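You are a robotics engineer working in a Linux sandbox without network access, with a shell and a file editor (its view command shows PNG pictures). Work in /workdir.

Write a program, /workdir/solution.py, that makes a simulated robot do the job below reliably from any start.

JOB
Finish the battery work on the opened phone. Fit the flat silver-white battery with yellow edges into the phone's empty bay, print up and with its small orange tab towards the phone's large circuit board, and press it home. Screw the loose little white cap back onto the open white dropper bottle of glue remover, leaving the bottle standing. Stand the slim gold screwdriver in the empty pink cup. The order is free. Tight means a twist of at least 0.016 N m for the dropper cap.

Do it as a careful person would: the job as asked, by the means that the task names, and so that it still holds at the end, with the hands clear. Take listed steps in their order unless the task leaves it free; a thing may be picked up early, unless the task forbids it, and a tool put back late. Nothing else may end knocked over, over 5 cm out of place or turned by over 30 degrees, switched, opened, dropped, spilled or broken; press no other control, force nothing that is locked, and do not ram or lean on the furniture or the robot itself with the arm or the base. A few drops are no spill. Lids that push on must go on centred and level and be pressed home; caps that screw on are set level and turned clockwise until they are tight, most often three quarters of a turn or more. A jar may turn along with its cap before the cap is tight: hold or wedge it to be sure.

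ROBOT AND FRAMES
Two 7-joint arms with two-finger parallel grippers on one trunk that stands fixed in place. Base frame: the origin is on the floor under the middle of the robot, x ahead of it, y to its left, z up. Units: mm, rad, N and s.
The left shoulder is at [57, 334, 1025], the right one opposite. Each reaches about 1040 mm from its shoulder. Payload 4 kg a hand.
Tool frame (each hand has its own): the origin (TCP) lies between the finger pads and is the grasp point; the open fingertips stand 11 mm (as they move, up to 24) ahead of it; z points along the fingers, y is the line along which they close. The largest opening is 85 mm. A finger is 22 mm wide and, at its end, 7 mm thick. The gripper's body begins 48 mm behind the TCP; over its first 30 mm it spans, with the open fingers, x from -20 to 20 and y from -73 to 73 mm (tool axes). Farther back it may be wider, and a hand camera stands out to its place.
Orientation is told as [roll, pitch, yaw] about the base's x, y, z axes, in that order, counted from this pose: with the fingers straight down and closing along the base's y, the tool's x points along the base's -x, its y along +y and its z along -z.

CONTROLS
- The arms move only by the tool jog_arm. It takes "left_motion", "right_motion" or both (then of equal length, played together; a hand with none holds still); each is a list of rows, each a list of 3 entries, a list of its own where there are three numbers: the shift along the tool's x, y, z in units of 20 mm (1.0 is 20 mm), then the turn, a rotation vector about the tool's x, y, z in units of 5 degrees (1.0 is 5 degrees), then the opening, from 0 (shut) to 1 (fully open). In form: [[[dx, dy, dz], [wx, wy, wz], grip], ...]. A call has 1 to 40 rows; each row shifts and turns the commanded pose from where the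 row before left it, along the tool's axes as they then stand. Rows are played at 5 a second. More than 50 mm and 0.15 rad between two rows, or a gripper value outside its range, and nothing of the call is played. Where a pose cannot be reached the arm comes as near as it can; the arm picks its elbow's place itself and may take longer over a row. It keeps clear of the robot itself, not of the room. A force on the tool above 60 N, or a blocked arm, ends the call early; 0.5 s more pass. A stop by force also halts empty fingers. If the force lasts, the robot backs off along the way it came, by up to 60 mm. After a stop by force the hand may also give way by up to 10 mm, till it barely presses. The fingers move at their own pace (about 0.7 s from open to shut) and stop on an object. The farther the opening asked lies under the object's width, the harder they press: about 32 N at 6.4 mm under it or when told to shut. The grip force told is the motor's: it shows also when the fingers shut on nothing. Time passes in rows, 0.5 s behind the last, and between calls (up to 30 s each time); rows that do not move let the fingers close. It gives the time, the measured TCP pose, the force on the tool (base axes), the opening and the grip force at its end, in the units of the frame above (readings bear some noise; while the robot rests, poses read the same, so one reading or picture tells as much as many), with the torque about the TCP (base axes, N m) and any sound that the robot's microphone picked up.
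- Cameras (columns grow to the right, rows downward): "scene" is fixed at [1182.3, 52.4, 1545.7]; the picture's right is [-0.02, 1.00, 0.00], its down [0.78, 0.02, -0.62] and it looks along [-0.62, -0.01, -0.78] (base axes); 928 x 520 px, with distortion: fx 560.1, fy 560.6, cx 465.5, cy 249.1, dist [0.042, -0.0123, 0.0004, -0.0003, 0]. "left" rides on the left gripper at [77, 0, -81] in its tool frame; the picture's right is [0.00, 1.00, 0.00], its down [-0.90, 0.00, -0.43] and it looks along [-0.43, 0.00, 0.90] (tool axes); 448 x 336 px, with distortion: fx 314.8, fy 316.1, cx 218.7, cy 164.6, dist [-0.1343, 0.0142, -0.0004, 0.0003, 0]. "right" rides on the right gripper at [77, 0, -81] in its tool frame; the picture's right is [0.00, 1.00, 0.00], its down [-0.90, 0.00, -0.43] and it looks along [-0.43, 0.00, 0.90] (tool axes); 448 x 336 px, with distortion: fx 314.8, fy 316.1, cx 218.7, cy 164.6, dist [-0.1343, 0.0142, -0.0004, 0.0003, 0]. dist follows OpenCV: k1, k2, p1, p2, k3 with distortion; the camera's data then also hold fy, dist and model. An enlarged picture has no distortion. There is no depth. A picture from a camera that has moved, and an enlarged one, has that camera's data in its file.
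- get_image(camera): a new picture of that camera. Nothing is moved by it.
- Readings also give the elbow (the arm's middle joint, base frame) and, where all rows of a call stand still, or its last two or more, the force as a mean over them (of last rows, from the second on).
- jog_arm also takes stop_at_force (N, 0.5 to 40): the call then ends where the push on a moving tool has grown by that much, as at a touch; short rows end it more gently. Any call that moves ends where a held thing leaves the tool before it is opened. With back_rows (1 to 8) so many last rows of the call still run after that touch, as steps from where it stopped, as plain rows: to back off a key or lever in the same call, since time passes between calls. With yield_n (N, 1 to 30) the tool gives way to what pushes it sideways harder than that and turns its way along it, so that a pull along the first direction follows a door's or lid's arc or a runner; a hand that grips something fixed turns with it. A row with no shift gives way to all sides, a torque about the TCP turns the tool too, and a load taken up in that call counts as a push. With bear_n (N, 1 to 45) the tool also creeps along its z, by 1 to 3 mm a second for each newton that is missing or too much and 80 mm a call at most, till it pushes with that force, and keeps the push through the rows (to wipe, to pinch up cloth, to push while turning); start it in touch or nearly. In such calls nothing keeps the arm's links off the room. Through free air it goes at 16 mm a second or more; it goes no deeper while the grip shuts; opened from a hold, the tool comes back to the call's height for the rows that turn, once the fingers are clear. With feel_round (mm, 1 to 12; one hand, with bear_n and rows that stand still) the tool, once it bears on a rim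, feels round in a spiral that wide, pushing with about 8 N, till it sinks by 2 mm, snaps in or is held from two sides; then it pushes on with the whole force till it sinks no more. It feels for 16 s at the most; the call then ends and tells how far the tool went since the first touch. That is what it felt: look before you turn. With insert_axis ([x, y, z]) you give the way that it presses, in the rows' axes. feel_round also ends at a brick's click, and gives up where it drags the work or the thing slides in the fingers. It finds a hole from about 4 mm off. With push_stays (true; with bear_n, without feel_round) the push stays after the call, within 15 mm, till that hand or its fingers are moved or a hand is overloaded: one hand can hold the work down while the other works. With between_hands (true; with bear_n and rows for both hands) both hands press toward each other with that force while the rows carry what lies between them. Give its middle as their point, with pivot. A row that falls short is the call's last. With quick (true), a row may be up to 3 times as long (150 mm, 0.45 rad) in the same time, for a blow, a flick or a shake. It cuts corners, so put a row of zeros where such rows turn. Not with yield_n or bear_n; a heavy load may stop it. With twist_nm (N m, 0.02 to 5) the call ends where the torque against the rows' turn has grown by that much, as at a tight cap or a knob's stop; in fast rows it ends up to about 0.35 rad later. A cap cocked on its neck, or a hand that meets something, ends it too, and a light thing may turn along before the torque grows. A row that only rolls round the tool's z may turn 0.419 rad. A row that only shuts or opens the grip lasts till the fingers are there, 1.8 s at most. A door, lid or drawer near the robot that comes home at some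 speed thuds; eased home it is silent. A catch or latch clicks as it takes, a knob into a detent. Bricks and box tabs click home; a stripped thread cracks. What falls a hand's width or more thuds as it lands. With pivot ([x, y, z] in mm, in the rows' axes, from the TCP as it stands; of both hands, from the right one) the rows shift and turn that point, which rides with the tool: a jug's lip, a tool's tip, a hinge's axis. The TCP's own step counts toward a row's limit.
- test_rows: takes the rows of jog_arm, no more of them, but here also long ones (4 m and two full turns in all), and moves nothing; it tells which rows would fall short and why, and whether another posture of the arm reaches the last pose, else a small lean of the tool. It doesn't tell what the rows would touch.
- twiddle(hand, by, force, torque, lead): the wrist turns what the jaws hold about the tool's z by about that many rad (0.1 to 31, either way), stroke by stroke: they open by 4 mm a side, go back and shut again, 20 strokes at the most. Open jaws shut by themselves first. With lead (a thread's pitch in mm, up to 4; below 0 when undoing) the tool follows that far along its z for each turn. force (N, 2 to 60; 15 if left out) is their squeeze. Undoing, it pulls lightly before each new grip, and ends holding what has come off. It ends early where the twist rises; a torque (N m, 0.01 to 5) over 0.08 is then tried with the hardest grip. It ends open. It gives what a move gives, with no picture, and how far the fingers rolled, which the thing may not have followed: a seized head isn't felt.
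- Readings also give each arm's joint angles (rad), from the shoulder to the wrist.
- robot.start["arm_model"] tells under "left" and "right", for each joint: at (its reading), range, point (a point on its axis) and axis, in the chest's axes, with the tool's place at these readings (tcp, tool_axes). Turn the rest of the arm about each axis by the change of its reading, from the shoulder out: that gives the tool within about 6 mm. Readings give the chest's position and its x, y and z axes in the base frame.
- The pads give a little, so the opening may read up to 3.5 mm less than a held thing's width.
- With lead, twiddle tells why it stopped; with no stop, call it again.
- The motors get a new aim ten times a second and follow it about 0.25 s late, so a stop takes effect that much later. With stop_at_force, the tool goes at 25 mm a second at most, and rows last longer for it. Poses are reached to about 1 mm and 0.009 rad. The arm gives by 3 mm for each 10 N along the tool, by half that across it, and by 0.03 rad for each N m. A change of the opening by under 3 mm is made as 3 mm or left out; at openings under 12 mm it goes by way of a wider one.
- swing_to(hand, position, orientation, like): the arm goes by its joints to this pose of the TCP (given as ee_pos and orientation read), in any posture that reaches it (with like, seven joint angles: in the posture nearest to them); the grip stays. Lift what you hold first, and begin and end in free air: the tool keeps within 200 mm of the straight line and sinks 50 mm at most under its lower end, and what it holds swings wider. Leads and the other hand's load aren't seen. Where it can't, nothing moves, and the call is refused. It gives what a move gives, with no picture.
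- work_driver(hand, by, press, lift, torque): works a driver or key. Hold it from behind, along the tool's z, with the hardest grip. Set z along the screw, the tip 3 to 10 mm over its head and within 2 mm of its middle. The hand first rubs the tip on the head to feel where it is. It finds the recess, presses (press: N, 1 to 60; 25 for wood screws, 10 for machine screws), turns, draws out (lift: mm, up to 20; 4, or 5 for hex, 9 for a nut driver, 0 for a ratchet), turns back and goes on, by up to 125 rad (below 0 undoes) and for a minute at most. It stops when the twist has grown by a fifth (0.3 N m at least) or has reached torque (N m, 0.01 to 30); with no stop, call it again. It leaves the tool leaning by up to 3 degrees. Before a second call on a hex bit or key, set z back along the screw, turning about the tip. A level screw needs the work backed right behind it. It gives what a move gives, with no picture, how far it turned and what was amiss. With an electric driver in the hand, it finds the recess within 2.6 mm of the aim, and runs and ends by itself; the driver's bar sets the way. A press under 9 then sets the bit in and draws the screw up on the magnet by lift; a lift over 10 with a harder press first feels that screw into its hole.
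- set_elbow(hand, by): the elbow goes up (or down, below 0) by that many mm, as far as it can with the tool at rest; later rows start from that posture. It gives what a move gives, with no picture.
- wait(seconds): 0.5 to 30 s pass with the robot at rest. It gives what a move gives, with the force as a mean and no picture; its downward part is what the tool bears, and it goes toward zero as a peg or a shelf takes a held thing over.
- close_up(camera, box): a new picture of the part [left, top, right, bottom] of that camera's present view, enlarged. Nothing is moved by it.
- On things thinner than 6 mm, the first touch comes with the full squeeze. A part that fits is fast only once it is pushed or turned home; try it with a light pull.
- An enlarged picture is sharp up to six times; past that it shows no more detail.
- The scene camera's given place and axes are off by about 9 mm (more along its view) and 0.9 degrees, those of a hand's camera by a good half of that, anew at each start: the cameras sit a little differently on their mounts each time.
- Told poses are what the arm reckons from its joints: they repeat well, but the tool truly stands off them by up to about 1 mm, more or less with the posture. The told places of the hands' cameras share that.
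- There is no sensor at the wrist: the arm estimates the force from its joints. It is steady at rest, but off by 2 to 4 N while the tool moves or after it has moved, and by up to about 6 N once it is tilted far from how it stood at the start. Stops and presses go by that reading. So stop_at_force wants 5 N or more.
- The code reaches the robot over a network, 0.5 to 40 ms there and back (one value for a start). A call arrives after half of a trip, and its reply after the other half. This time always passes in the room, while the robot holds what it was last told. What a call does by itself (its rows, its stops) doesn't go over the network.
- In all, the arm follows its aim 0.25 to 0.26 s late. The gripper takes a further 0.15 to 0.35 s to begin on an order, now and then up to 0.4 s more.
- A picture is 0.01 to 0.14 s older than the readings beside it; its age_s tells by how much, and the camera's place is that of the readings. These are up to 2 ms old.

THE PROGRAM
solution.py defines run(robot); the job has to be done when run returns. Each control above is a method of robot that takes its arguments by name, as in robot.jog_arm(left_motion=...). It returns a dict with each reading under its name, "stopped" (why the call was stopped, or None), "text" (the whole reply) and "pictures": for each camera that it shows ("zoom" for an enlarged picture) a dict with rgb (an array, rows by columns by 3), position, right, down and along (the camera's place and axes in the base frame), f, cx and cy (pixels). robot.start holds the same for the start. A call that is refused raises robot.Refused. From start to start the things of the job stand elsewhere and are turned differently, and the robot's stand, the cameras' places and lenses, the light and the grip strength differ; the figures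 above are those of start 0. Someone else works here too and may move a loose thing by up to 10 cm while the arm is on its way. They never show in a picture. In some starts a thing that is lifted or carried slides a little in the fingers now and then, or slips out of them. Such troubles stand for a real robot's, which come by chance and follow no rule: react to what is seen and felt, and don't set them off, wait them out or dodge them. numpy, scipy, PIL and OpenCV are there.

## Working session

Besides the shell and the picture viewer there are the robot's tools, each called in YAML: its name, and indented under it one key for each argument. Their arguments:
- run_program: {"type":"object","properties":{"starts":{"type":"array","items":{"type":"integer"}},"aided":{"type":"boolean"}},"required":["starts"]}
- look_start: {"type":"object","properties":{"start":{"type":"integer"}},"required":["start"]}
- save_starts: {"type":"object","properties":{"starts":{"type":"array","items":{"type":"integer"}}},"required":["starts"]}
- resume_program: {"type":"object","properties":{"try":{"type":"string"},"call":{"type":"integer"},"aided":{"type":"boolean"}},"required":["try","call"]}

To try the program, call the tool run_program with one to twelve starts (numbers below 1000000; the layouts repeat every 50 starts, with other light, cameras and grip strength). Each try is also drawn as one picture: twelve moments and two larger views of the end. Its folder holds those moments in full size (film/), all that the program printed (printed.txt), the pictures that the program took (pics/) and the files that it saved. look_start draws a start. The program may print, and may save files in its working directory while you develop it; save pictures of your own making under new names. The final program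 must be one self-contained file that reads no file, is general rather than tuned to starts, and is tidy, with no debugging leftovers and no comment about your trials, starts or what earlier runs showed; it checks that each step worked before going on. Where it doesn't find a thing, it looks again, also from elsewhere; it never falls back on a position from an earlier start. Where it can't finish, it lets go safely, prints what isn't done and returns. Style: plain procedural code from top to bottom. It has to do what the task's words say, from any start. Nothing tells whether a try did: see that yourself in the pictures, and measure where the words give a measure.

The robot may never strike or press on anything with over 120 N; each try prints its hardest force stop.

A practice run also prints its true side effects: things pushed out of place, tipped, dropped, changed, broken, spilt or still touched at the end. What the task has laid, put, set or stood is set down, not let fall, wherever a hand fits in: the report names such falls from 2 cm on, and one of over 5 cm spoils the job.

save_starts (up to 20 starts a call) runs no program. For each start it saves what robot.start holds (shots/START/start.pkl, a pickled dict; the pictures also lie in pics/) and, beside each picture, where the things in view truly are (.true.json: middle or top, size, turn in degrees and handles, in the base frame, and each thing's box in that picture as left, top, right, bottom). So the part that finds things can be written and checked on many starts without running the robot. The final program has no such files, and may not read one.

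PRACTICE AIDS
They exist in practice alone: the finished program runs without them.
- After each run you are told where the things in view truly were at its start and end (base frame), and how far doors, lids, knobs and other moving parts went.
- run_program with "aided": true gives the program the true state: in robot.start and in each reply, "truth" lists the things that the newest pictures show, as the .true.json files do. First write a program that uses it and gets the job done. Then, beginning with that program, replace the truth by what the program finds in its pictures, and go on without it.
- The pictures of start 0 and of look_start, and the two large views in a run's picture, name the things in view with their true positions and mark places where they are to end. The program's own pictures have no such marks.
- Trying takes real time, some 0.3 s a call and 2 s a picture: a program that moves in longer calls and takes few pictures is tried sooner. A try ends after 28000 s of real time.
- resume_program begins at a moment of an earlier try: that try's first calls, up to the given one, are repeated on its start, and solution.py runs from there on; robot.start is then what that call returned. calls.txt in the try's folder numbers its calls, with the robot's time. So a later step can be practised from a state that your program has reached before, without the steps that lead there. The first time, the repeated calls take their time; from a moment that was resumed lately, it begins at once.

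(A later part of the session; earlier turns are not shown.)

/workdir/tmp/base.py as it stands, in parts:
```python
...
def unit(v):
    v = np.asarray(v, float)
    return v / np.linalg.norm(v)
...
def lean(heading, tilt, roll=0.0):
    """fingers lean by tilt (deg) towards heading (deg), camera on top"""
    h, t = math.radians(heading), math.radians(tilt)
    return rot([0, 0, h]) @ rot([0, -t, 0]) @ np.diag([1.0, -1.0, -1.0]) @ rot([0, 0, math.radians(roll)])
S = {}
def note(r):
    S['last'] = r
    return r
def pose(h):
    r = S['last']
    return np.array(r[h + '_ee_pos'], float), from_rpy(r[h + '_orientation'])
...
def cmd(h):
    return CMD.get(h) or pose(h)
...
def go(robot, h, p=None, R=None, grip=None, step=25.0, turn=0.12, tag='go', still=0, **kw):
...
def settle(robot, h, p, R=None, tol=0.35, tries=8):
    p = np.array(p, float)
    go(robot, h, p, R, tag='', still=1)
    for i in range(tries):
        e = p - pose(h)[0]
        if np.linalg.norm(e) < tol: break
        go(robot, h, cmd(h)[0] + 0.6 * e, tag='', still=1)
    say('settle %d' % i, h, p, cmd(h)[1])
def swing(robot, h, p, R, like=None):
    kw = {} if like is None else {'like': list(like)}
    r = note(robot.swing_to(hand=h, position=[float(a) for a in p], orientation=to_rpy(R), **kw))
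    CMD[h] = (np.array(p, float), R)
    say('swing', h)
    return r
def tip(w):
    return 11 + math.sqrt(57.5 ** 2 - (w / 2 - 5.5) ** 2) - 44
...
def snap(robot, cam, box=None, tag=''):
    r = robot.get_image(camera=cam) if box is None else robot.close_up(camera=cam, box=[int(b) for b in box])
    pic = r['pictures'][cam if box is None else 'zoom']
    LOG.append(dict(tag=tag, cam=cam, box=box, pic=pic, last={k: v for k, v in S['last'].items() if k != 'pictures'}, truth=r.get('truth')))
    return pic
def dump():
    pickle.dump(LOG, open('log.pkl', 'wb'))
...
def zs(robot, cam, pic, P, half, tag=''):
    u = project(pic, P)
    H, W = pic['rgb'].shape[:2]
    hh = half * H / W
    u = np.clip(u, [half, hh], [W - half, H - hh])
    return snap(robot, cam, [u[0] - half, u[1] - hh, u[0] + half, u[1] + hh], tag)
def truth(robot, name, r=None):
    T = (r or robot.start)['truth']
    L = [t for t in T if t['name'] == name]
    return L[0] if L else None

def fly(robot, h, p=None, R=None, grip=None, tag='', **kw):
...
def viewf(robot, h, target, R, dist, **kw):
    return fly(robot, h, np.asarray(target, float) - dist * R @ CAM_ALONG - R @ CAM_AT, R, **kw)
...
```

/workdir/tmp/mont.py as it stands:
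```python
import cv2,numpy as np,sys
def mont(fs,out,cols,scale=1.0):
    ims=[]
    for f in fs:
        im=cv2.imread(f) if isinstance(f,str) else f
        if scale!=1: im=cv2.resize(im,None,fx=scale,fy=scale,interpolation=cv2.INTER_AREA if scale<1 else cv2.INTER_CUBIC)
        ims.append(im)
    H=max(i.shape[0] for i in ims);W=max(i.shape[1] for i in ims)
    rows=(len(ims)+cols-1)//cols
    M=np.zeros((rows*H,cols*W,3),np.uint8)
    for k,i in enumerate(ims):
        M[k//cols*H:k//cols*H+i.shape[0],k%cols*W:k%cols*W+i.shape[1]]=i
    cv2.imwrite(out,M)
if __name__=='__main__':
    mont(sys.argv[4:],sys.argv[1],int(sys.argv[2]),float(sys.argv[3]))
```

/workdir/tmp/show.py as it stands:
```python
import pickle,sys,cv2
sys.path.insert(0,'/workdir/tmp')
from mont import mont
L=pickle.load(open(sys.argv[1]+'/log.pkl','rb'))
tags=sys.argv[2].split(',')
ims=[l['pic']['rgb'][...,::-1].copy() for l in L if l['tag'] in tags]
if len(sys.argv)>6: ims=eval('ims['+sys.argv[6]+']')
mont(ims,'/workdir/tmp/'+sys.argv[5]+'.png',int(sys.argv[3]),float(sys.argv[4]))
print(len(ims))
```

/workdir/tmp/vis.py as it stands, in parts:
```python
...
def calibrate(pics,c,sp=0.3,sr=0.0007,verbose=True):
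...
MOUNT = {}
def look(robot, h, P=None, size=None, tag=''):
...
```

run_program:
  starts: [1,2]
  aided: true

```text
start 1: the program ran to its end; ended at 75 s after 45 calls; force stops 0; side effects: none; picture: runs/012_start1/film.png
truly, at the start (base frame, mm): opened phone middle [851.0, -37.0, 772.0], turned -99.0 degrees; glue remover bottle middle [864.0, 225.0, 779.0], turned 62.0 degrees; precision screwdriver middle [775.0, -153.0, 767.0], turned 0.0 degrees; cup top [825.0, -160.0, 767.0], turned -90.0 degrees; temperature down key middle [793.0, -273.0, 868.0], slid to -0.0 (shut 0.0, open 2.0); temperature up key middle [783.0, -295.0, 868.0], slid to -0.0 (shut 0.0, open 2.0); air flow dial middle [783.0, -282.0, 834.0], turned to 120.0 degrees (shut 0.0, open 240.0); hot air handpiece middle [780.0, -389.0, 854.0], turned -108.0 degrees; pen cup middle [825.0, -160.0, 793.0], turned -90.0 degrees; charging port board middle [782.0, -26.0, 768.0], turned -99.0 degrees; glue wad middle [831.0, -194.0, 763.0], turned -91.0 degrees; near clamp screw middle [786.0, 293.0, 772.0], turned to -0.0 degrees (shut -3240.0, open 3240.0); hot air station middle [838.0, -351.0, 843.0], turned -114.0 degrees; volume key middle [858.0, -100.0, 764.0], turned -90.0 degrees; dropper cap middle [790.0, 200.0, 770.0], turned -90.0 degrees; earthing lead middle [744.0, -350.0, 701.0]
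truly, at the end (base frame, mm): opened phone middle [860.0, -43.0, 772.0], turned -100.0 degrees; glue remover bottle middle [864.0, 225.0, 779.0], turned 62.0 degrees; precision screwdriver middle [776.0, -154.0, 767.0], turned 0.0 degrees; cup top [826.0, -161.0, 767.0], turned -90.0 degrees; charging port board middle [792.0, -31.0, 768.0], turned -100.0 degrees; phone battery middle [853.0, -41.0, 773.0], turned -99.0 degrees; repair mat middle [853.0, -25.0, 761.0], turned -88.0 degrees; volume key middle [860.0, -100.0, 764.0], turned -90.0 degrees; main board middle [916.0, -52.0, 776.0], turned -100.0 degrees; pen cup middle [826.0, -161.0, 793.0], turned -90.0 degrees; phone back cover middle [915.0, 4.0, 767.0], turned -86.0 degrees; sim tray middle [919.0, 27.0, 765.0], turned -104.0 degrees; glue wad middle [831.0, -194.0, 763.0], turned -95.0 degrees; seal scrap middle [966.0, -42.0, 761.0], turned -90.0 degrees; solder wick case middle [957.0, -105.0, 764.0], turned -88.0 degrees; screw magnet middle [943.0, -135.0, 764.0], turned -90.0 degrees
truly, parts that move: temperature down key slides from 0 (shut) to 2 (open) mm: -0 at the start, -0 to -0 on the way, -0 at the end; temperature up key slides from 0 (shut) to 2 (open) mm: -0 at the start, -0 to -0 on the way, -0 at the end; air flow dial turns from 0 (shut) to 240 (open) degrees: 120 at the start, 120 to 120 on the way, 120 at the end; near clamp screw turns from -3240 (shut) to 3240 (open) degrees: -0 at the start, -0 to -0 on the way, -0 at the end; near holder jaw slides from -18 (shut) to 18 (open) mm: 0 at the start, 0 to 0 on the way, 0 at the end; far holder jaw slides from -18 (shut) to 18 (open) mm: 0 at the start, 0 to 0 on the way, 0 at the end
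 -0.06] w 76.4 0.1 q6 0.354 t 39.1 
go [808.7  85.1 784. ] e [-0.4  0.4 -0.4] [0.1 0.  0.4]  F [-0.3, 1.5, -0.5] T [-0.16, -0.18, -0.19] w 62.8 40.6 q6 0.358 t 41.0 
  fit [809.96  84.65 767.43] [-0.03 -0.17  0.04] in 1.0 of 40 med 0.045
in hand [-9.20797924  0.48694598 13.8373349 ] [179.56630471 -37.81817026   0.51366984]
go [807.8  84.8 802.9] e [-0.7  0.1  0.4] [-0.   0.   0.4]  F [-0.6, 1.7, -3.9] T [-0.17, -0.5, -0.21] w 62.8 40.1 q6 0.389 t 42.6 
go [833.6 -34.3 802. ] e [-0.2 -0.   0.4] [0.1 0.2 0.5]  F [-0.9, 2.0, -1.8] T [-0.15, -0.24, -0.18] w 62.8 39.9 q6 0.475 t 45.8 
  fit [835.8  -35.3  785.53] [ 0.04 -2.92 -8.57] in 1.0 of 40 med 0.043
in hand [-9.12646115  0.71927139 13.89927501] [179.4837987  -38.38498244   0.64797591]
settle 0 [834.3 -34.1 796.7] e [0.2 0.2 0.1] [0.1 0.2 0.5]  F [-0.1, 1.4, -1.4] T [-0.1, -0.12, -0.16] w 62.8 40.0 q6 0.469 t 46.8 
go [834.5 -34.1 795.6] e [-0.3  0.3 10.9] [0.1 0.1 0.4] stopped in row 8 (left hand): the force on the tool changed by as much as was asked; the commanded pose now li F [0.0, 1.1, 0.9] T [-0.03, -0.08, -0.13] w 62.8 40.1 q6 0.468 t 49.0 
battery rel seat [0.25403252 0.34052653 5.92842432]
go [834.4 -34.1 795.4] e [-0.1  0.  -0.2] [0. 0. 0.]  F [0.1, 1.3, -0.4] T [-0.1, -0.1, -0.12] w 72.0 0.1 q6 0.466 t 50.8 
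  fit [835.6  -35.12 775.89] [ 0.65 -4.13 -8.56] in 1.0 of 80 med 0.024
battery rel seat [-0.93152114 -0.10982546  2.76349521] [ 0.66513166 -0.47692192  0.38589832] {'name': 'phone battery', 'centre': [844.0, -36.0, 774.0], 'size': [63.0, 100.0, 4.0], 'yaw': -99.0, 'tilt': 4, 'foot_top_z': [769.0, 780.0]}
touch [-0.49724664 -0.15782031  2.09177944]
    8 [ 0.29 -0.84  2.13] [-2.8, 1.5, 8.0] None {} 60.1
    15 [ 2.11 -1.71  1.87] [-5.1, 2.5, 13.5] None {} 62.7
    22 [ 3.73 -2.59  0.84] [-8.1, 3.8, 21.4] None {'heard': 'snap'} 65.2
    30 [ 5.82 -3.73  0.61] [-10.9, 5.6, 29.3] None {} 67.7
    38 [ 9.22 -5.5   1.33] [-2.0, 1.4, 2.6] stopped in row 10 (left hand): the arm was blocked; the commanded pose is now the measured one {'stops so far': 1} 70.8
go [836.7 -39.  842.6] e [-0.2 -0.1 -1.9] [0. 0. 0.]  F [0.3, 1.4, -2.4] T [-0.02, -0.37, -0.11] w 0.0 33.8 q6 0.41 t 73.5 {'stops so far': 1}
  fit [836.14 -32.22 773.69] [ 0.39 -3.56 -8.75] in 0.11 of 80 med 0.016
battery rel seat [-0.98428783  2.84288372  0.56305091] [0.39056239 0.08561912 0.19663799] {'name': 'phone battery', 'centre': [853.0, -41.0, 773.0], 'size': [63.0, 100.0, 4.0], 'yaw': -99.0, 'tilt': 4, 'foot_top_z': [767.0, 779.0]}

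start 2: the program ran to its end; ended at 75 s after 46 calls; force stops 0; side effects: none; picture: runs/012_start2/film.png
truly, at the start (base frame, mm): opened phone middle [901.0, -87.0, 772.0], turned -99.0 degrees; glue remover bottle middle [944.0, 150.0, 779.0], turned -49.0 degrees; precision screwdriver middle [825.0, -203.0, 767.0], turned 0.0 degrees; cup top [907.0, -193.0, 767.0], turned -115.0 degrees; near clamp screw middle [836.0, 243.0, 772.0], turned to -0.0 degrees (shut -3240.0, open 3240.0); dropper cap middle [840.0, 150.0, 770.0], turned -90.0 degrees
truly, at the end (base frame, mm): opened phone middle [910.0, -90.0, 772.0], turned -98.0 degrees; glue remover bottle middle [944.0, 150.0, 779.0], turned -49.0 degrees; precision screwdriver middle [826.0, -204.0, 767.0], turned 0.0 degrees; cup top [908.0, -194.0, 767.0], turned -115.0 degrees; charging port board middle [842.0, -80.0, 768.0], turned -98.0 degrees; phone battery middle [903.0, -89.0, 773.0], turned -98.0 degrees; repair mat middle [903.0, -74.0, 761.0], turned -88.0 degrees; volume key middle [910.0, -150.0, 764.0], turned -90.0 degrees; main board middle [966.0, -99.0, 776.0], turned -98.0 degrees; pen cup middle [908.0, -194.0, 793.0], turned -115.0 degrees; phone back cover middle [965.0, -45.0, 767.0], turned -86.0 degrees; sim tray middle [969.0, -22.0, 765.0], turned -104.0 degrees; glue wad middle [881.0, -244.0, 763.0], turned -95.0 degrees; seal scrap middle [1016.0, -92.0, 761.0], turned -90.0 degrees; solder wick case middle [1007.0, -155.0, 764.0], turned -88.0 degrees; screw magnet middle [993.0, -185.0, 764.0], turned -90.0 degrees
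truly, parts that move: near clamp screw turns from -3240 (shut) to 3240 (open) degrees: -0 at the start, -0 to -0 on the way, -0 at the end; near holder jaw slides from -18 (shut) to 18 (open) mm: 0 at the start, 0 to 0 on the way, 0 at the end; far holder jaw slides from -18 (shut) to 18 (open) mm: 0 at the start, 0 to 0 on the way, 0 at the end
0.855 t 35.1 
go [858.8  34.7 784.3] e [-0.1 -0.6  0.1] [0.1 0.  0.1]  F [0.1, -0.9, -0.1] T [0.18, 0.16, 0.26] w 62.6 42.0 q6 -0.857 t 37.3 
  fit [860.16  34.37 766.86] [-0.05  0.28 -0.21] in 1.0 of 40 med 0.048
in hand [-9.66536047  0.36246647 14.58420467] [179.65900789 -38.26979446   0.32770253]
go [859.5  35.2 802. ] e [ 0.6 -0.1 -0.2] [0. 0. 0.]  F [-0.7, 0.7, -2.4] T [-0.04, -0.11, 0.11] w 62.6 41.7 q6 -0.878 t 38.8 
go [884.3 -83.8 800. ] e [ 0.4  0.  -0.2] [ 0.  -0.2  0. ]  F [-0.9, 0.3, -1.2] T [-0.11, -0.25, 0.26] w 62.6 41.3 q6 -0.846 t 41.9 
  fit [887.22 -84.79 782.73] [ 0.05 -2.91 -9.1 ] in 1.0 of 40 med 0.047
in hand [-9.49934907  0.58312926 14.73559042] [179.6380938  -39.88781606   0.35921896]
settle 5 [884.5 -84.  795.4] e [ 0.2 -0.1  0.2] [ 0.  -0.2 -0. ]  F [-0.7, 0.2, 0.4] T [-0.08, -0.13, 0.32] w 62.6 41.8 q6 -0.843 t 47.4 
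go [884.6 -84.2 795.3] e [-0.8 -0.4 12.6] [ 0.2 -0.5  0. ] stopped in row 10 (left hand): the force on the tool changed by as much as was asked; the commanded pose now l F [-1.0, 0.2, 0.4] T [-0.18, -0.26, 0.24] w 62.6 42.1 q6 -0.84 t 50.0 
battery rel seat [ 0.51299253 -0.15921674  7.04810235]
go [884.7 -83.9 794.7] e [ 0.1  0.3 -0.6] [-0.5  0.5  0. ]  F [-0.6, -1.0, 0.7] T [-0.01, -0.06, 0.39] w 72.0 0.0 q6 -0.843 t 51.7 
  fit [886.7  -84.01 774.09] [ 0.84 -3.78 -8.2 ] in 1.0 of 80 med 0.021
battery rel seat [-0.64362439  0.56962536  3.16865121] [0.886655   0.54157643 0.88047492] {'name': 'phone battery', 'centre': [894.0, -85.0, 774.0], 'size': [63.0, 100.0, 4.0], 'yaw': -98.0, 'tilt': 4, 'foot_top_z': [768.0, 780.0]}
touch [0.25717354 0.08870359 4.39592749]
    8 [ 1.12 -0.4   4.15] [-3.0, -0.2, 7.7] None {} 60.3
    15 [ 3.05 -1.42  2.99] [-6.9, 1.7, 15.0] None {'heard': 'snap'} 62.8
    22 [ 4.51 -2.13  2.85] [-8.7, 3.0, 21.3] None {} 65.3
    30 [ 6.84 -3.17  2.63] [-10.9, 3.1, 28.7] None {} 67.9
    38 [ 9.8  -4.54  3.52] [-3.1, 0.8, 3.6] stopped in row 10 (left hand): the arm was blocked; the commanded pose is now the measured one {'stops so far': 1} 70.9
go [889.6 -87.6 843. ] e [ 1.  -0.1 -1.6] [-0.1  0.1  0. ]  F [-0.8, -1.1, -0.7] T [0.16, -0.05, 0.3] w 0.0 35.0 q6 -0.878 t 73.6 {'stops so far': 1}
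  fit [887.69 -84.74 770.99] [-0.   -4.33 -8.63] in 0.02 of 80 med 0.002
battery rel seat [ 0.21648086  0.00165455 -0.00781542] [ 0.01653941 -0.00746033  0.45486432] {'name': 'phone battery', 'centre': [903.0, -89.0, 773.0], 'size': [63.0, 100.0, 4.0], 'yaw': -98.0, 'tilt': 4, 'foot_top_z': [767.0, 779.0]}
```

```bash
cd /workdir; python3 tmp/show.py runs/012_start1 held 5 0.9 m1;  python3 tmp/show.py runs/012_start2 held 5 0.9 m2; python3 tmp/mont.py tmp/m1.png 1 1 tmp/m1.png tmp/m2.png; head -12 runs/012_start2/printed.txt | cut -c1-300;  head -12 runs/012_start1/printed.txt | cut -c1-300
```

```text
5
5
swing [ 599.6  200.4 1000.3] e [-0.4  0.4  0.3] [0.  0.  0.2]  F [-0.4, 0.1, 0.3] T [0.02, 0.07, 0.28] w 85.3 0.1 q6 0.742 t 7.1 
tracks 88 obs [88. 51. 61. 44. 65. 75.] inl [80 46 57 38 55 73] med 0.09
rot deg [-0.81  0.22  0.44] t [-1.54 -1.05 -3.6 ] sd [0.07 0.06 0.1 ] [0.37 0.43 0.65]
  fit [889.21 -84.98 767.1 ] [ 0.02 -4.32 -9.09] in 1.0 of 90 med 0.021
  fit [860.07  35.27 766.81] [-0.03  0.39 -0.07] in 1.0 of 80 med 0.034
mat 762.1346970370375 battery top 766.8081881054032
settle 0 [858.9  35.  784. ] e [ 0.  -0.3 -0.2] [0. 0. 0.]  F [0.7, -0.7, -1.2] T [0.15, 0.12, 0.23] w 76.3 0.0 q6 -0.855 t 35.1 
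go [858.8  34.7 784.3] e [-0.1 -0.6  0.1] [0.1 0.  0.1]  F [0.1, -0.9, -0.1] T [0.18, 0.16, 0.26] w 62.6 42.0 q6 -0.857 t 37.3 
  fit [860.16  34.37 766.86] [-0.05  0.28 -0.21] in 1.0 of 40 med 0.048
in hand [-9.66536047  0.36246647 14.58420467] [179.65900789 -38.26979446   0.32770253]
go [859.5  35.2 802. ] e [ 0.6 -0.1 -0.2] [0. 0. 0.]  F [-0.7, 0.7, -2.4] T [-0.04, -0.11, 0.11] w 62.6 41.7 q6 -0.878 t 38.8 
go [884.3 -83.8 800. ] e [ 0.4  0.  -0.2] [ 0.  -0.2  0. ]  F [-0.9, 0.3, -1.2] T [-0.11, -0.25, 0.26] w 62.6 41.3 q6 -0.846 t 41.9 
swing [599.7 200.2 999.9] e [-0.3  0.2 -0.1] [-0.2 -0.2 -0.2]  F [-0.1, 0.2, -1.4] T [-0.02, -0.14, -0.08] w 85.2 0.1 q6 0.674 t 7.9 
tracks 73 obs [73. 38. 49. 44. 40. 57.] inl [64 32 42 40 30 48] med 0.1
rot deg [-0.39  0.11  0.33] t [ 2.92  0.83 -9.94] sd [0.08 0.06 0.11] [0.41 0.47 0.67]
  fit [838.39 -35.45 769.29] [ 0.01 -3.65 -8.95] in 1.0 of 90 med 0.017
  fit [809.67  84.69 767.4 ] [-0.03 -0.13  0.02] in 1.0 of 80 med 0.026
mat 762.4618893315776 battery top 767.4031986242582
settle 4 [808.6  84.4 784.6] e [ 0.1 -0.3  0.1] [ 0.   0.  -0.1]  F [-0.7, 0.1, -1.8] T [0.02, -0.31, -0.06] w 76.4 0.1 q6 0.354 t 39.1 
go [808.7  85.1 784. ] e [-0.4  0.4 -0.4] [0.1 0.  0.4]  F [-0.3, 1.5, -0.5] T [-0.16, -0.18, -0.19] w 62.8 40.6 q6 0.358 t 41.0 
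  fit [809.96  84.65 767.43] [-0.03 -0.17  0.04] in 1.0 of 40 med 0.045
in hand [-9.20797924  0.48694598 13.8373349 ] [179.56630471 -37.81817026   0.51366984]
go [807.8  84.8 802.9] e [-0.7  0.1  0.4] [-0.   0.   0.4]  F [-0.6, 1.7, -3.9] T [-0.17, -0.5, -0.21] w 62.8 40.1 q6 0.389 t 42.6 
go [833.6 -34.3 802. ] e [-0.2 -0.   0.4] [0.1 0.2 0.5]  F [-0.9, 2.0, -1.8] T [-0.15, -0.24, -0.18] w 62.8 39.9 q6 0.475 t 45.8 
```

View /workdir/tmp/m1.png

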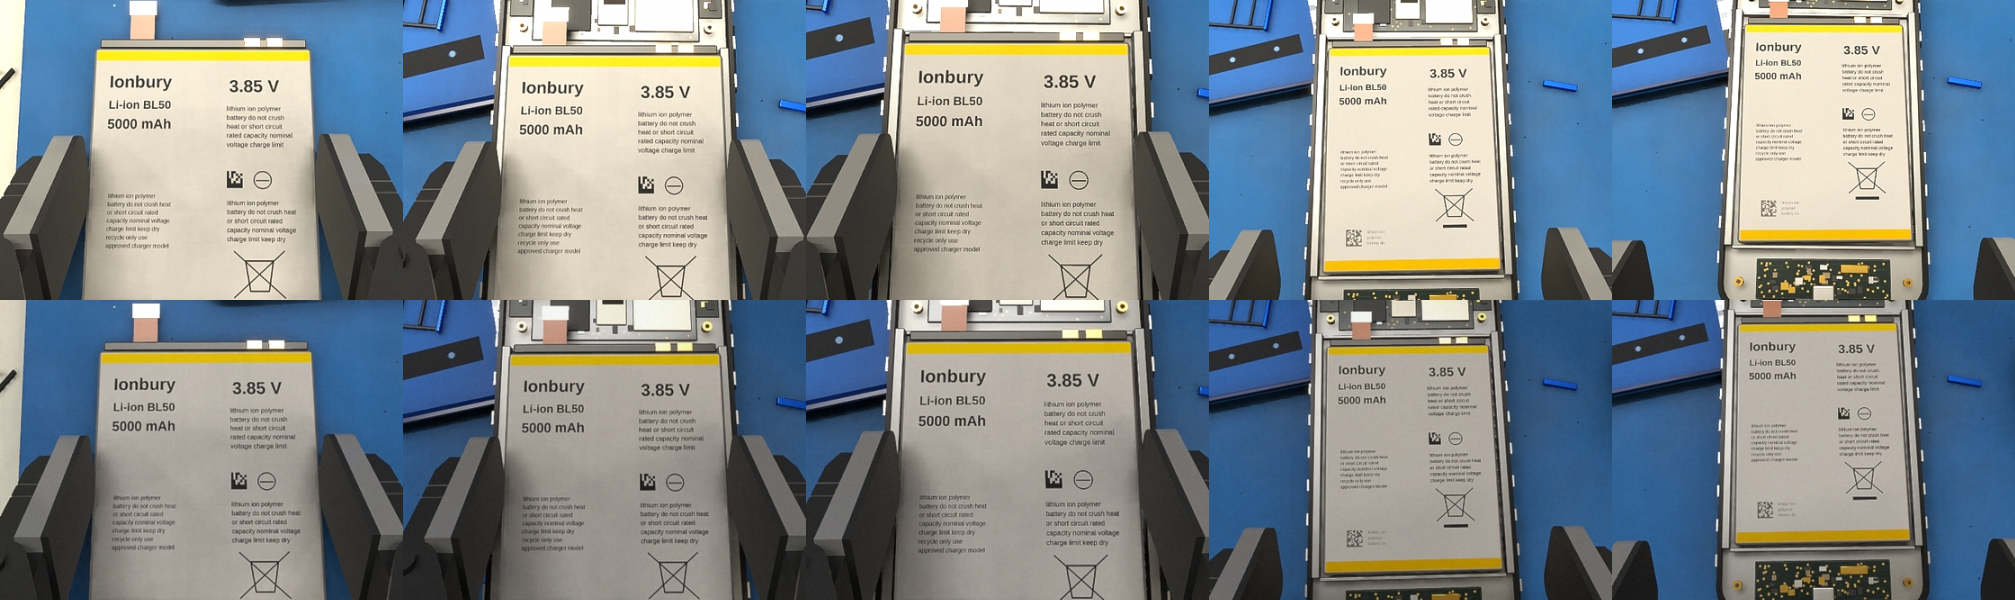

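```bash
cd /workdir; python3 - <<'E'
import pickle,json,numpy as np
s=pickle.load(open('shots/1/start.pkl','rb'))
for h in ('left','right'):
    m=s['arm_model'][h]
    print(h,[(j['at'],j['range']) for j in m['joints']] if 'joints' in m else m)
for k in range(0,40):
    T=json.load(open(f'shots/{k}/pics/000_scene.true.json'))['things']
    d={t['name']:t for t in T}
    o=np.array(d['opened phone']['centre'][:2])-[851,-37] if 'opened phone' in d else np.zeros(2)
    f=lambda n:(np.array((d[n].get('centre') or d[n].get('top'))[:2])-o).astype(int).tolist()+[int(d[n].get('yaw',0))] if n in d else None
    print(k,o.astype(int).tolist(),f('precision screwdriver'),f('cup'),f('dropper cap'),f('glue remover bottle'),f('phone battery'))
E
cat > tmp/e11.py <<'E'
def calibr(robot, o):
    h = 'right'; pics = []
    for T, hd, tl, rl, d in [((830, -40), 10, 30, -60, 270), ((830, 30), 30, 40, -90, 240), ((810, -110), 10, 25, -90, 200), ((830, -60), 20, 45, -130, 260), ((830, -60), 15, 65, -45, 210), ((830, -80), 10, 45, -10, 310)]:
        viewf(robot, h, np.array([*T, 765]) + o, lean(hd, tl, rl), d, tag='v')
        pics.append(snap(robot, h, tag='cal'))
    MOUNT[h] = calibrate(pics, np.array([830, -40]) + o[:2], verbose=1)[0]
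def run(robot):
    try: run1(robot)
    finally: dump()
def tt(tag):
    print(tag, [(t['name'][:9], t['centre'], t['yaw'], t['tilt']) for t in S['last']['truth'] if t['name'] in ('precision screwdriver', 'pen cup')])
def run1(robot):
    note(robot.start); h = 'right'
    o = np.array(truth(robot, 'opened phone')['centre']) - [851, -37, 772]
    sd = np.array([775, -153, 767.]) + o
    cup = np.array(truth(robot, 'cup')['top'])
    sc = robot.start['pictures']['scene']
    swing(robot, h, [600, -150, 1050], lean(10, 25, -70))
    calibr(robot, o)
    for hd, tl, rl, d in [(10, 55, -20, 180), (0, 20, -90, 180)]:
        viewf(robot, h, sd, lean(hd, tl, rl), d, tag='v')
        look(robot, h, sd, 110, 'sd'); look(robot, h, cup + [0, 0, 30], 110, 'sd')
    R = lean(0, 20, -90); w = 19
    g = sd + [0, -43, 0]
    p = g - R[:, 2] * (tip(12) - 2.0)
    fly(robot, h, p - 70 * R[:, 2], R, w, tag='pre')
    settle(robot, h, p - 12 * R[:, 2])
    go(robot, h, cmd(h)[0] + 22 * R[:, 2], step=1, stop_at_force=5)
    p1, R1 = pose(h)
    print('low corner', p1 + R1 @ [0, -w / 2 - 7, tip(w)], 'sd in tool', R1.T @ (g - p1), tip(12))
    look(robot, h, tag='g'); zs(robot, 'scene', sc, sd, 78, 's')
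    go(robot, h, grip=0, still=4); tt('gripped')
    look(robot, h, tag='g')
    r = go(robot, h, cmd(h)[0] - 20 * R[:, 2], step=5, still=2); tt('lifted')
    look(robot, h, tag='g')
    r = go(robot, h, cmd(h)[0] + [-30, 0, 80], step=12, still=2); tt('lifted')
    tipv = np.array([96.0, 0, tip(12) - 2])
    R = lean(12, 65, 180); fw = unit([R[0, 2], R[1, 2], 0])
    r = go(robot, h, cup + [0, 0, 80] - R @ tipv, R, step=12, turn=0.08, still=2); tt('over')
    look(robot, h, tag='g'); zs(robot, 'scene', sc, sd, 78, 's')
    if r['stopped']: return
    r = go(robot, h, cup + [0, 0, 6] - 12 * fw - R @ tipv, step=8, still=2); tt('in')
    go(robot, h, cmd(h)[0] - [0, 0, 14], step=1, stop_at_force=5); tt('down')
    look(robot, h, tag='g'); zs(robot, 'scene', sc, sd, 78, 's')
    go(robot, h, grip=30, still=4); tt('open')
    go(robot, h, cmd(h)[0] - 50 * R[:, 2], still=4); tt('back')
    look(robot, h, tag='g'); zs(robot, 'scene', sc, sd, 78, 's')
E
cat tmp/base.py tmp/vis.py tmp/e11.py > solution.py
```

```text
left {'at': [-0.61628, 0.5058, -1.18665, 1.53641, 0.47176, 1.41825, 2.5426], 'range': [[-3.05433, 3.05433], [-2.19911, 2.19911], [-3.05433, 3.05433], [0.03491, 2.53073], [-3.05433, 3.05433], [-2.04204, 2.04204], [-3.05433, 3.05433]], 'point': [[60.0, 330.0, -128.4], [56.9, 334.4, 0.0], [136.4, 398.5, 184.0], [216.7, 452.5, 370.9], [384.1, 331.4, 342.2], [470.5, 272.3, 326.2], [470.5, 272.1, 158.7]], 'axis': [[0.0, 0.0, -1.0], [-0.578, 0.816, 0.0], [0.3954, 0.2801, 0.8748], [0.4452, 0.7746, -0.4493], [0.8165, -0.5571, -0.1514], [0.5636, 0.826, -0.0001], [0.0004, -0.0004, -1.0]], 'slides': [False, False, False, False, False, False, False], 'tcp': [470.5, 272.0, 16.7], 'tool_axes': [[-1.0, -0.0003, -0.0004], [-0.0003, 1.0, -0.0004], [0.0004, -0.0004, -1.0]]}
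right {'at': [-0.01815, 0.55885, -0.67248, 1.32715, 0.34488, 1.37288, 2.49582], 'range': [[-3.05433, 3.05433], [-2.19911, 2.19911], [-3.05433, 3.05433], [0.03491, 2.53073], [-3.05433, 3.05433], [-2.04204, 2.04204], [-3.05433, 3.05433]], 'point': [[60.0, -330.0, -128.4], [59.9, -335.4, 0.0], [171.3, -343.8, 178.4], [279.6, -340.8, 358.8], [439.4, -212.7, 319.7], [522.2, -150.0, 298.7], [522.0, -150.1, 131.3]], 'axis': [[0.0, 0.0, 1.0], [0.0182, 0.9998, 0.0], [-0.5301, 0.0096, -0.8479], [-0.5138, 0.7917, 0.3303], [-0.7825, -0.5904, 0.1979], [-0.6025, 0.7981, -0.0011], [0.0004, 0.0016, 1.0]], 'slides': [False, False, False, False, False, False, False], 'tcp': [522.0, -150.3, -10.8], 'tool_axes': [[-1.0, -0.0009, 0.0004], [-0.0009, 1.0, -0.0016], [-0.0004, -0.0016, -1.0]]}
0 [0, 50] [775, -153, 0] [856, -157, 150] None [759, 163, 88] None
1 [0, 0] [775, -153, 0] [825, -160, -90] [790, 200, -90] [864, 225, 62] None
2 [50, -50] [775, -153, 0] [857, -143, -115] [790, 200, -90] [894, 200, -49] None
3 [50, -50] [775, -153, 0] [825, -160, -90] None [859, 224, 43] None
4 [0, 0] [775, -153, 0] [825, -160, -90] None [848, 195, 31] None
5 [0, 50] [775, -153, 0] [825, -160, -90] [790, 200, -90] [894, 190, -173] [817, 85, -90]
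6 [-50, 0] [775, -153, 0] [825, -160, -90] None [841, 182, 77] None
7 [50, 0] [775, -153, 0] [825, -160, -90] [790, 200, -90] [862, 230, 74] [817, 85, -90]
8 [0, 50] [775, -153, 0] [858, -154, 32] [790, 200, -90] [852, 173, -36] [817, 85, -90]
9 [0, 0] [775, -153, 0] [825, -160, -90] [790, 200, -90] [838, 231, 102] [817, 85, -90]
10 [0, -50] [775, -153, 0] [825, -160, -90] [790, 200, -90] [890, 214, -164] [817, 85, -90]
11 [0, 50] [775, -153, 0] [825, -160, -90] [790, 200, -90] [845, 230, -139] [817, 85, -90]
12 [0, 50] [775, -153, 0] [825, -160, -90] None [864, 225, -116] None
13 [-50, 0] [775, -153, 0] [825, -160, -90] [790, 200, -90] [812, 157, -104] [817, 85, -90]
14 [0, 0] [775, -153, 0] [862, -160, 4] [790, 200, -90] [885, 179, 130] None
15 [50, 0] [775, -153, 0] [825, -160, -90] [790, 200, -90] [838, 213, -121] None
16 [-50, -50] [775, -153, 0] [861, -152, -14] [790, 200, -90] [772, 235, 3] [817, 85, -90]
17 [0, -50] [775, -153, 0] [825, -160, -90] [790, 200, -90] [826, 219, 43] [817, 85, -90]
18 [50, 50] [775, -153, 0] [825, -160, -90] [790, 200, -90] [847, 192, 21] None
19 [0, 0] [775, -153, 0] [825, -160, -90] [790, 200, -90] [888, 180, 92] None
20 [-50, 50] [775, -153, 0] [825, -160, -90] None [856, 211, 105] None
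21 [-50, 0] [775, -153, 0] [825, -160, -90] [790, 200, -90] [775, 233, -14] None
22 [50, 0] [775, -153, 0] [825, -160, -90] None [840, 204, -114] None
23 [0, 0] [775, -153, 0] [825, -160, -90] [790, 200, -90] [888, 170, -156] [817, 85, -90]
24 [0, 0] [775, -153, 0] [825, -160, -90] [790, 200, -90] [779, 165, -165] None
25 [0, -50] [775, -153, 0] [825, -160, -90] [790, 200, -90] [885, 225, 97] [817, 85, -90]
26 [-50, 0] [775, -153, 0] [825, -160, -90] [790, 200, -90] [893, 215, 84] None
27 [0, 0] [775, -153, 0] [842, -158, -85] [790, 200, -90] [855, 234, 177] [817, 85, -90]
28 [0, 0] [775, -153, 0] [867, -142, -5] [790, 200, -90] [842, 198, 46] [817, 85, -90]
29 [50, -50] [775, -153, 0] [825, -160, -90] [790, 200, -90] [865, 174, 9] [817, 85, -90]
30 [0, 0] [775, -153, 0] [825, -160, -90] None [858, 188, -127] None
31 [0, -50] [775, -153, 0] [833, -151, 88] None [862, 182, -125] None
32 [-50, 0] [775, -153, 0] [847, -150, 71] [790, 200, -90] [870, 200, -90] None
33 [0, 0] [775, -153, 0] [845, -148, 52] [790, 200, -90] [842, 208, -52] [817, 85, -90]
34 [50, 0] [775, -153, 0] [835, -146, 139] [790, 200, -90] [887, 203, 65] [817, 85, -90]
35 [0, -50] [775, -153, 0] [852, -157, 10] [790, 200, -90] [762, 254, 120] [817, 85, -90]
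36 [50, 50] [775, -153, 0] [848, -148, -154] None [794, 157, 24] None
37 [0, 0] [775, -153, 0] [855, -150, -144] [790, 200, -90] [821, 197, 93] [817, 85, -90]
38 [-50, -50] [775, -153, 0] [825, -160, -90] None [841, 196, 11] None
39 [50, -50] [775, -153, 0] [825, -160, -90] None [855, 171, 118] None
```

run_program:
  starts: [1]
  aided: true

```text
start 1: the program ran to its end; ended at 63 s after 48 calls; force stops 0; side effects: none; picture: runs/013_start1/film.png
truly, at the start (base frame, mm): opened phone middle [851.0, -37.0, 772.0], turned -99.0 degrees; glue remover bottle middle [864.0, 225.0, 779.0], turned 62.0 degrees; precision screwdriver middle [775.0, -153.0, 767.0], turned 0.0 degrees; cup top [825.0, -160.0, 767.0], turned -90.0 degrees; temperature down key middle [793.0, -273.0, 868.0], slid to -0.0 (shut 0.0, open 2.0); temperature up key middle [783.0, -295.0, 868.0], slid to -0.0 (shut 0.0, open 2.0); air flow dial middle [783.0, -282.0, 834.0], turned to 120.0 degrees (shut 0.0, open 240.0); hot air handpiece middle [780.0, -389.0, 854.0], turned -108.0 degrees; pen cup middle [825.0, -160.0, 793.0], turned -90.0 degrees; charging port board middle [782.0, -26.0, 768.0], turned -99.0 degrees; glue wad middle [831.0, -194.0, 763.0], turned -91.0 degrees; near clamp screw middle [786.0, 293.0, 772.0], turned to -0.0 degrees (shut -3240.0, open 3240.0); hot air station middle [838.0, -351.0, 843.0], turned -114.0 degrees; volume key middle [858.0, -100.0, 764.0], turned -90.0 degrees; dropper cap middle [790.0, 200.0, 770.0], turned -90.0 degrees; earthing lead middle [744.0, -350.0, 701.0]
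truly, at the end (base frame, mm): opened phone middle [851.0, -37.0, 772.0], turned -99.0 degrees; glue remover bottle middle [864.0, 225.0, 779.0], turned 62.0 degrees; precision screwdriver middle [773.0, -153.0, 767.0], turned 7.0 degrees; cup top [825.0, -160.0, 767.0], turned -90.0 degrees; pen cup middle [825.0, -160.0, 793.0], turned -90.0 degrees; glue wad middle [831.0, -194.0, 763.0], turned -91.0 degrees; rubber scrap middle [856.0, -196.0, 761.0], turned -90.0 degrees; volume key middle [858.0, -100.0, 764.0], turned -90.0 degrees; glue scrap middle [906.0, -178.0, 763.0], turned -90.0 degrees; steel bracket middle [878.0, -258.0, 760.0], turned -90.0 degrees; charging port board middle [782.0, -26.0, 768.0], turned -99.0 degrees; hot air station middle [838.0, -351.0, 843.0], turned -114.0 degrees; cable scrap middle [942.0, -154.0, 763.0], turned -90.0 degrees; screw magnet middle [942.0, -135.0, 764.0], turned -90.0 degrees; repair mat middle [851.0, -24.0, 761.0], turned -88.0 degrees; pump dish middle [983.0, -199.0, 862.0], slid to -0.0 (shut 0.0, open 7.0)
truly, parts that move: temperature down key slides from 0 (shut) to 2 (open) mm: -0 at the start, -0 to -0 on the way, -0 at the end; temperature up key slides from 0 (shut) to 2 (open) mm: -0 at the start, -0 to -0 on the way, -0 at the end; air flow dial turns from 0 (shut) to 240 (open) degrees: 120 at the start, 120 to 120 on the way, 120 at the end; near clamp screw turns from -3240 (shut) to 3240 (open) degrees: -0 at the start, -0 to -0 on the way, -0 at the end; pump dish slides from 0 (shut) to 7 (open) mm: -0 at the start, -0 to -0 on the way, -0 at the end
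15] w 18.8 0.0 q6 0.738 t 29.0 
settle 7 [ 763.2 -195.9  799.5] e [-0.   0.1  0.1] [ 0.   0.  -0.3]  F [2.1, -1.6, 0.6] T [0.62, 0.54, -0.06] w 18.8 0.0 q6 0.682 t 37.9 
go [ 766.8 -195.2  790.7] e [-3.9 -0.1 11.9] [ 0.   0.1 -0.2] stopped in row 14 (right hand): the force on the tool changed by as much as was asked; the commanded pose now  F [0.3, -1.0, 1.8] T [0.42, 0.21, -0.06] w 18.8 0.1 q6 0.677 t 41.1 
low corner [ 759.56802577 -195.17683104  762.17997621] sd in tool [-0.77372582 -0.34622471 25.07691123] 24.497826045860194
go [ 768.  -195.3  794.5] e [ 1.2 -0.1  3.8] [-0.  -0.4 -0.1]  F [0.6, -1.7, 4.7] T [0.42, 0.19, -0.14] w 0.0 32.0 q6 0.674 t 43.2 
gripped [('precision', [774.0, -153.0, 768.0], 5.0, 92), ('pen cup', [825.0, -160.0, 793.0], -90.0, 0)]
go [ 762.  -195.4  802.3] e [ 2.  -0.2 -7.2] [-0.  -0.1  0. ] stopped in row 4 (right hand): the held thing left the tool; the commanded pose is now the measured one F [1.4, 0.8, -1.0] T [0.11, 0.17, -0.23] w 0.0 33.8 q6 0.684 t 44.2 
lifted [('precision', [773.0, -153.0, 767.0], 7.0, 90), ('pen cup', [825.0, -160.0, 793.0], -90.0, 0)]
go [ 731.9 -195.5  883.4] e [-0.1 -0.1  1.1] [-0.   0.  -0.1]  F [1.0, -0.4, -2.9] T [0.24, 0.09, -0.04] w 0.0 33.8 q6 0.778 t 46.8 
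lifted [('precision', [773.0, -153.0, 767.0], 7.0, 90), ('pen cup', [825.0, -160.0, 793.0], -90.0, 0)]
go [ 844.9 -155.7  943.7] e [0.2 0.1 0.2] [ 0.   0.2 -0. ]  F [0.8, -0.6, -1.3] T [0.38, 0.36, -0.11] w 0.0 34.0 q6 -0.475 t 52.6 
over [('precision', [773.0, -153.0, 767.0], 7.0, 90), ('pen cup', [825.0, -160.0, 793.0], -90.0, 0)]
go [ 832.6 -158.6  870.7] e [-0.4 -0.3  1.2] [ 0.   0.2 -0. ]  F [1.2, 0.1, -1.4] T [0.36, 0.24, -0.1] w 0.0 33.6 q6 -0.637 t 55.6 
in [('precision', [773.0, -153.0, 767.0], 7.0, 90), ('pen cup', [825.0, -160.0, 793.0], -90.0, 0)]
go [ 832.7 -158.2  856.7] e [-0.3  0.1  1.2] [0.1 0.2 0.1]  F [1.3, 1.3, 0.8] T [0.3, 0.7, -0.22] w 0.0 34.2 q6 -0.658 t 58.9 
down [('precision', [773.0, -153.0, 767.0], 7.0, 90), ('pen cup', [825.0, -160.0, 793.0], -90.0, 0)]
go [ 832.7 -158.2  856.7] e [-0.3  0.1  1.2] [0.1 0.2 0.1]  F [1.2, 1.1, 0.8] T [0.31, 0.68, -0.21] w 30.0 0.1 q6 -0.658 t 61.0 
open [('precision', [773.0, -153.0, 767.0], 7.0, 90), ('pen cup', [825.0, -160.0, 793.0], -90.0, 0)]
go [ 788.3 -168.1  877.4] e [-0.4 -0.4  0.8] [ 0.   0.2 -0. ]  F [1.7, 0.5, -1.2] T [0.44, 0.34, -0.21] w 30.0 0.1 q6 -0.735 t 62.7 
back [('precision', [773.0, -153.0, 767.0], 7.0, 90), ('pen cup', [825.0, -160.0, 793.0], -90.0, 0)]
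```

```bash
cd /workdir; python3 tmp/show.py runs/013_start1 sd,g 4 1.1 m1 :8; head -14 runs/013_start1/printed.txt | cut -c1-250
```

```text
8
swing [ 599.8 -149.9 1050.2] e [-0.2  0.1  0.2] [0.2 0.  0. ]  F [2.7, 0.5, -1.0] T [0.25, 0.4, -0.2] w 85.2 0.1 q6 0.855 t 4.4 
v [760.7 -17.5 915.4] e [-0.1  0.1 -0.3] [0.1 0.2 0.1]  F [2.4, -1.0, 0.3] T [0.25, 0.42, 0.04] w 85.2 0.0 q6 0.742 t 7.4 
v [741.6   8.9 869.3] e [ 0.3 -0.5  0.5] [ 0.1  0.1 -0.1]  F [2.5, -0.7, 0.5] T [0.18, 0.45, 0.05] w 85.2 0.0 q6 0.211 t 10.0 
v [ 766.6 -108.4  855.1] e [-0.4 -0.2 -0. ] [-0.1 -0.1  0.1]  F [-0.1, -0.6, -0.3] T [0.28, 0.11, -0.1] w 85.2 0.1 q6 0.661 t 11.9 
v [703.7 -77.3 857.6] e [-0.1  0.  -0.1] [ 0.2 -0.1 -0. ]  F [1.5, -0.5, -0.1] T [0.27, 0.41, 0.13] w 85.2 0.0 q6 -0.166 t 14.5 
v [736.  -75.7 819.9] e [-0.5 -0.5  0.4] [ 0.2 -0.  -0. ]  F [-0.1, -0.4, 0.2] T [0.28, 0.49, -0.02] w 85.2 0.1 q6 -0.93 t 18.3 
v [729.  -88.  945.3] e [ 0.2 -0.1  0.3] [ 0.2 -0.1  0.2]  F [2.2, -0.3, -1.5] T [0.21, 0.42, -0.06] w 85.2 0.1 q6 -0.41 t 21.1 
tracks 73 obs [73. 56. 43. 17. 39. 66.] inl [70 48 36 10 31 62] med 0.11
rot deg [-0.13 -0.31 -0.22] t [1.74 0.68 7.73] sd [0.07 0.07 0.12] [0.39 0.4  0.76]
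v [ 709.  -164.4  814.6] e [-0.6 -0.1  0.4] [-0.   0.3 -0.1]  F [0.6, 0.7, 1.0] T [0.27, 0.43, -0.11] w 85.2 0.1 q6 -0.778 t 24.4 
v [ 746.4 -153.   843.9] e [-0.8 -0.6  0.4] [ 0.   0.2 -0.3]  F [0.5, -0.8, -1.0] T [0.27, 0.19, -0.12] w 85.2 0.1 q6 0.768 t 27.6 
pre [ 743.  -196.2  854. ] e [-0.4 -0.2  0.1] [ 0.   0.  -0.2]  F [0.8, -0.5, 0.0] T [0.32, 0.28, -0.15] w 18.8 0.0 q6 0.738 t 29.0 
settle 7 [ 763.2 -195.9  799.5] e [-0.   0.1  0.1] [ 0.   0.  -0.3]  F [2.1, -1.6, 0.6] T [0.62, 0.54, -0.06] w 18.8 0.0 q6 0.682 t 37.9 
go [ 766.8 -195.2  790.7] e [-3.9 -0.1 11.9] [ 0.   0.1 -0.2] stopped in row 14 (right hand): the force on the tool changed by as much as was asked; the commanded pose now  F [0.3, -1.0, 1.8] T [0.42, 0.21, -0.06] w 18.8 0.1 q6 0.677 t 41.1 
```

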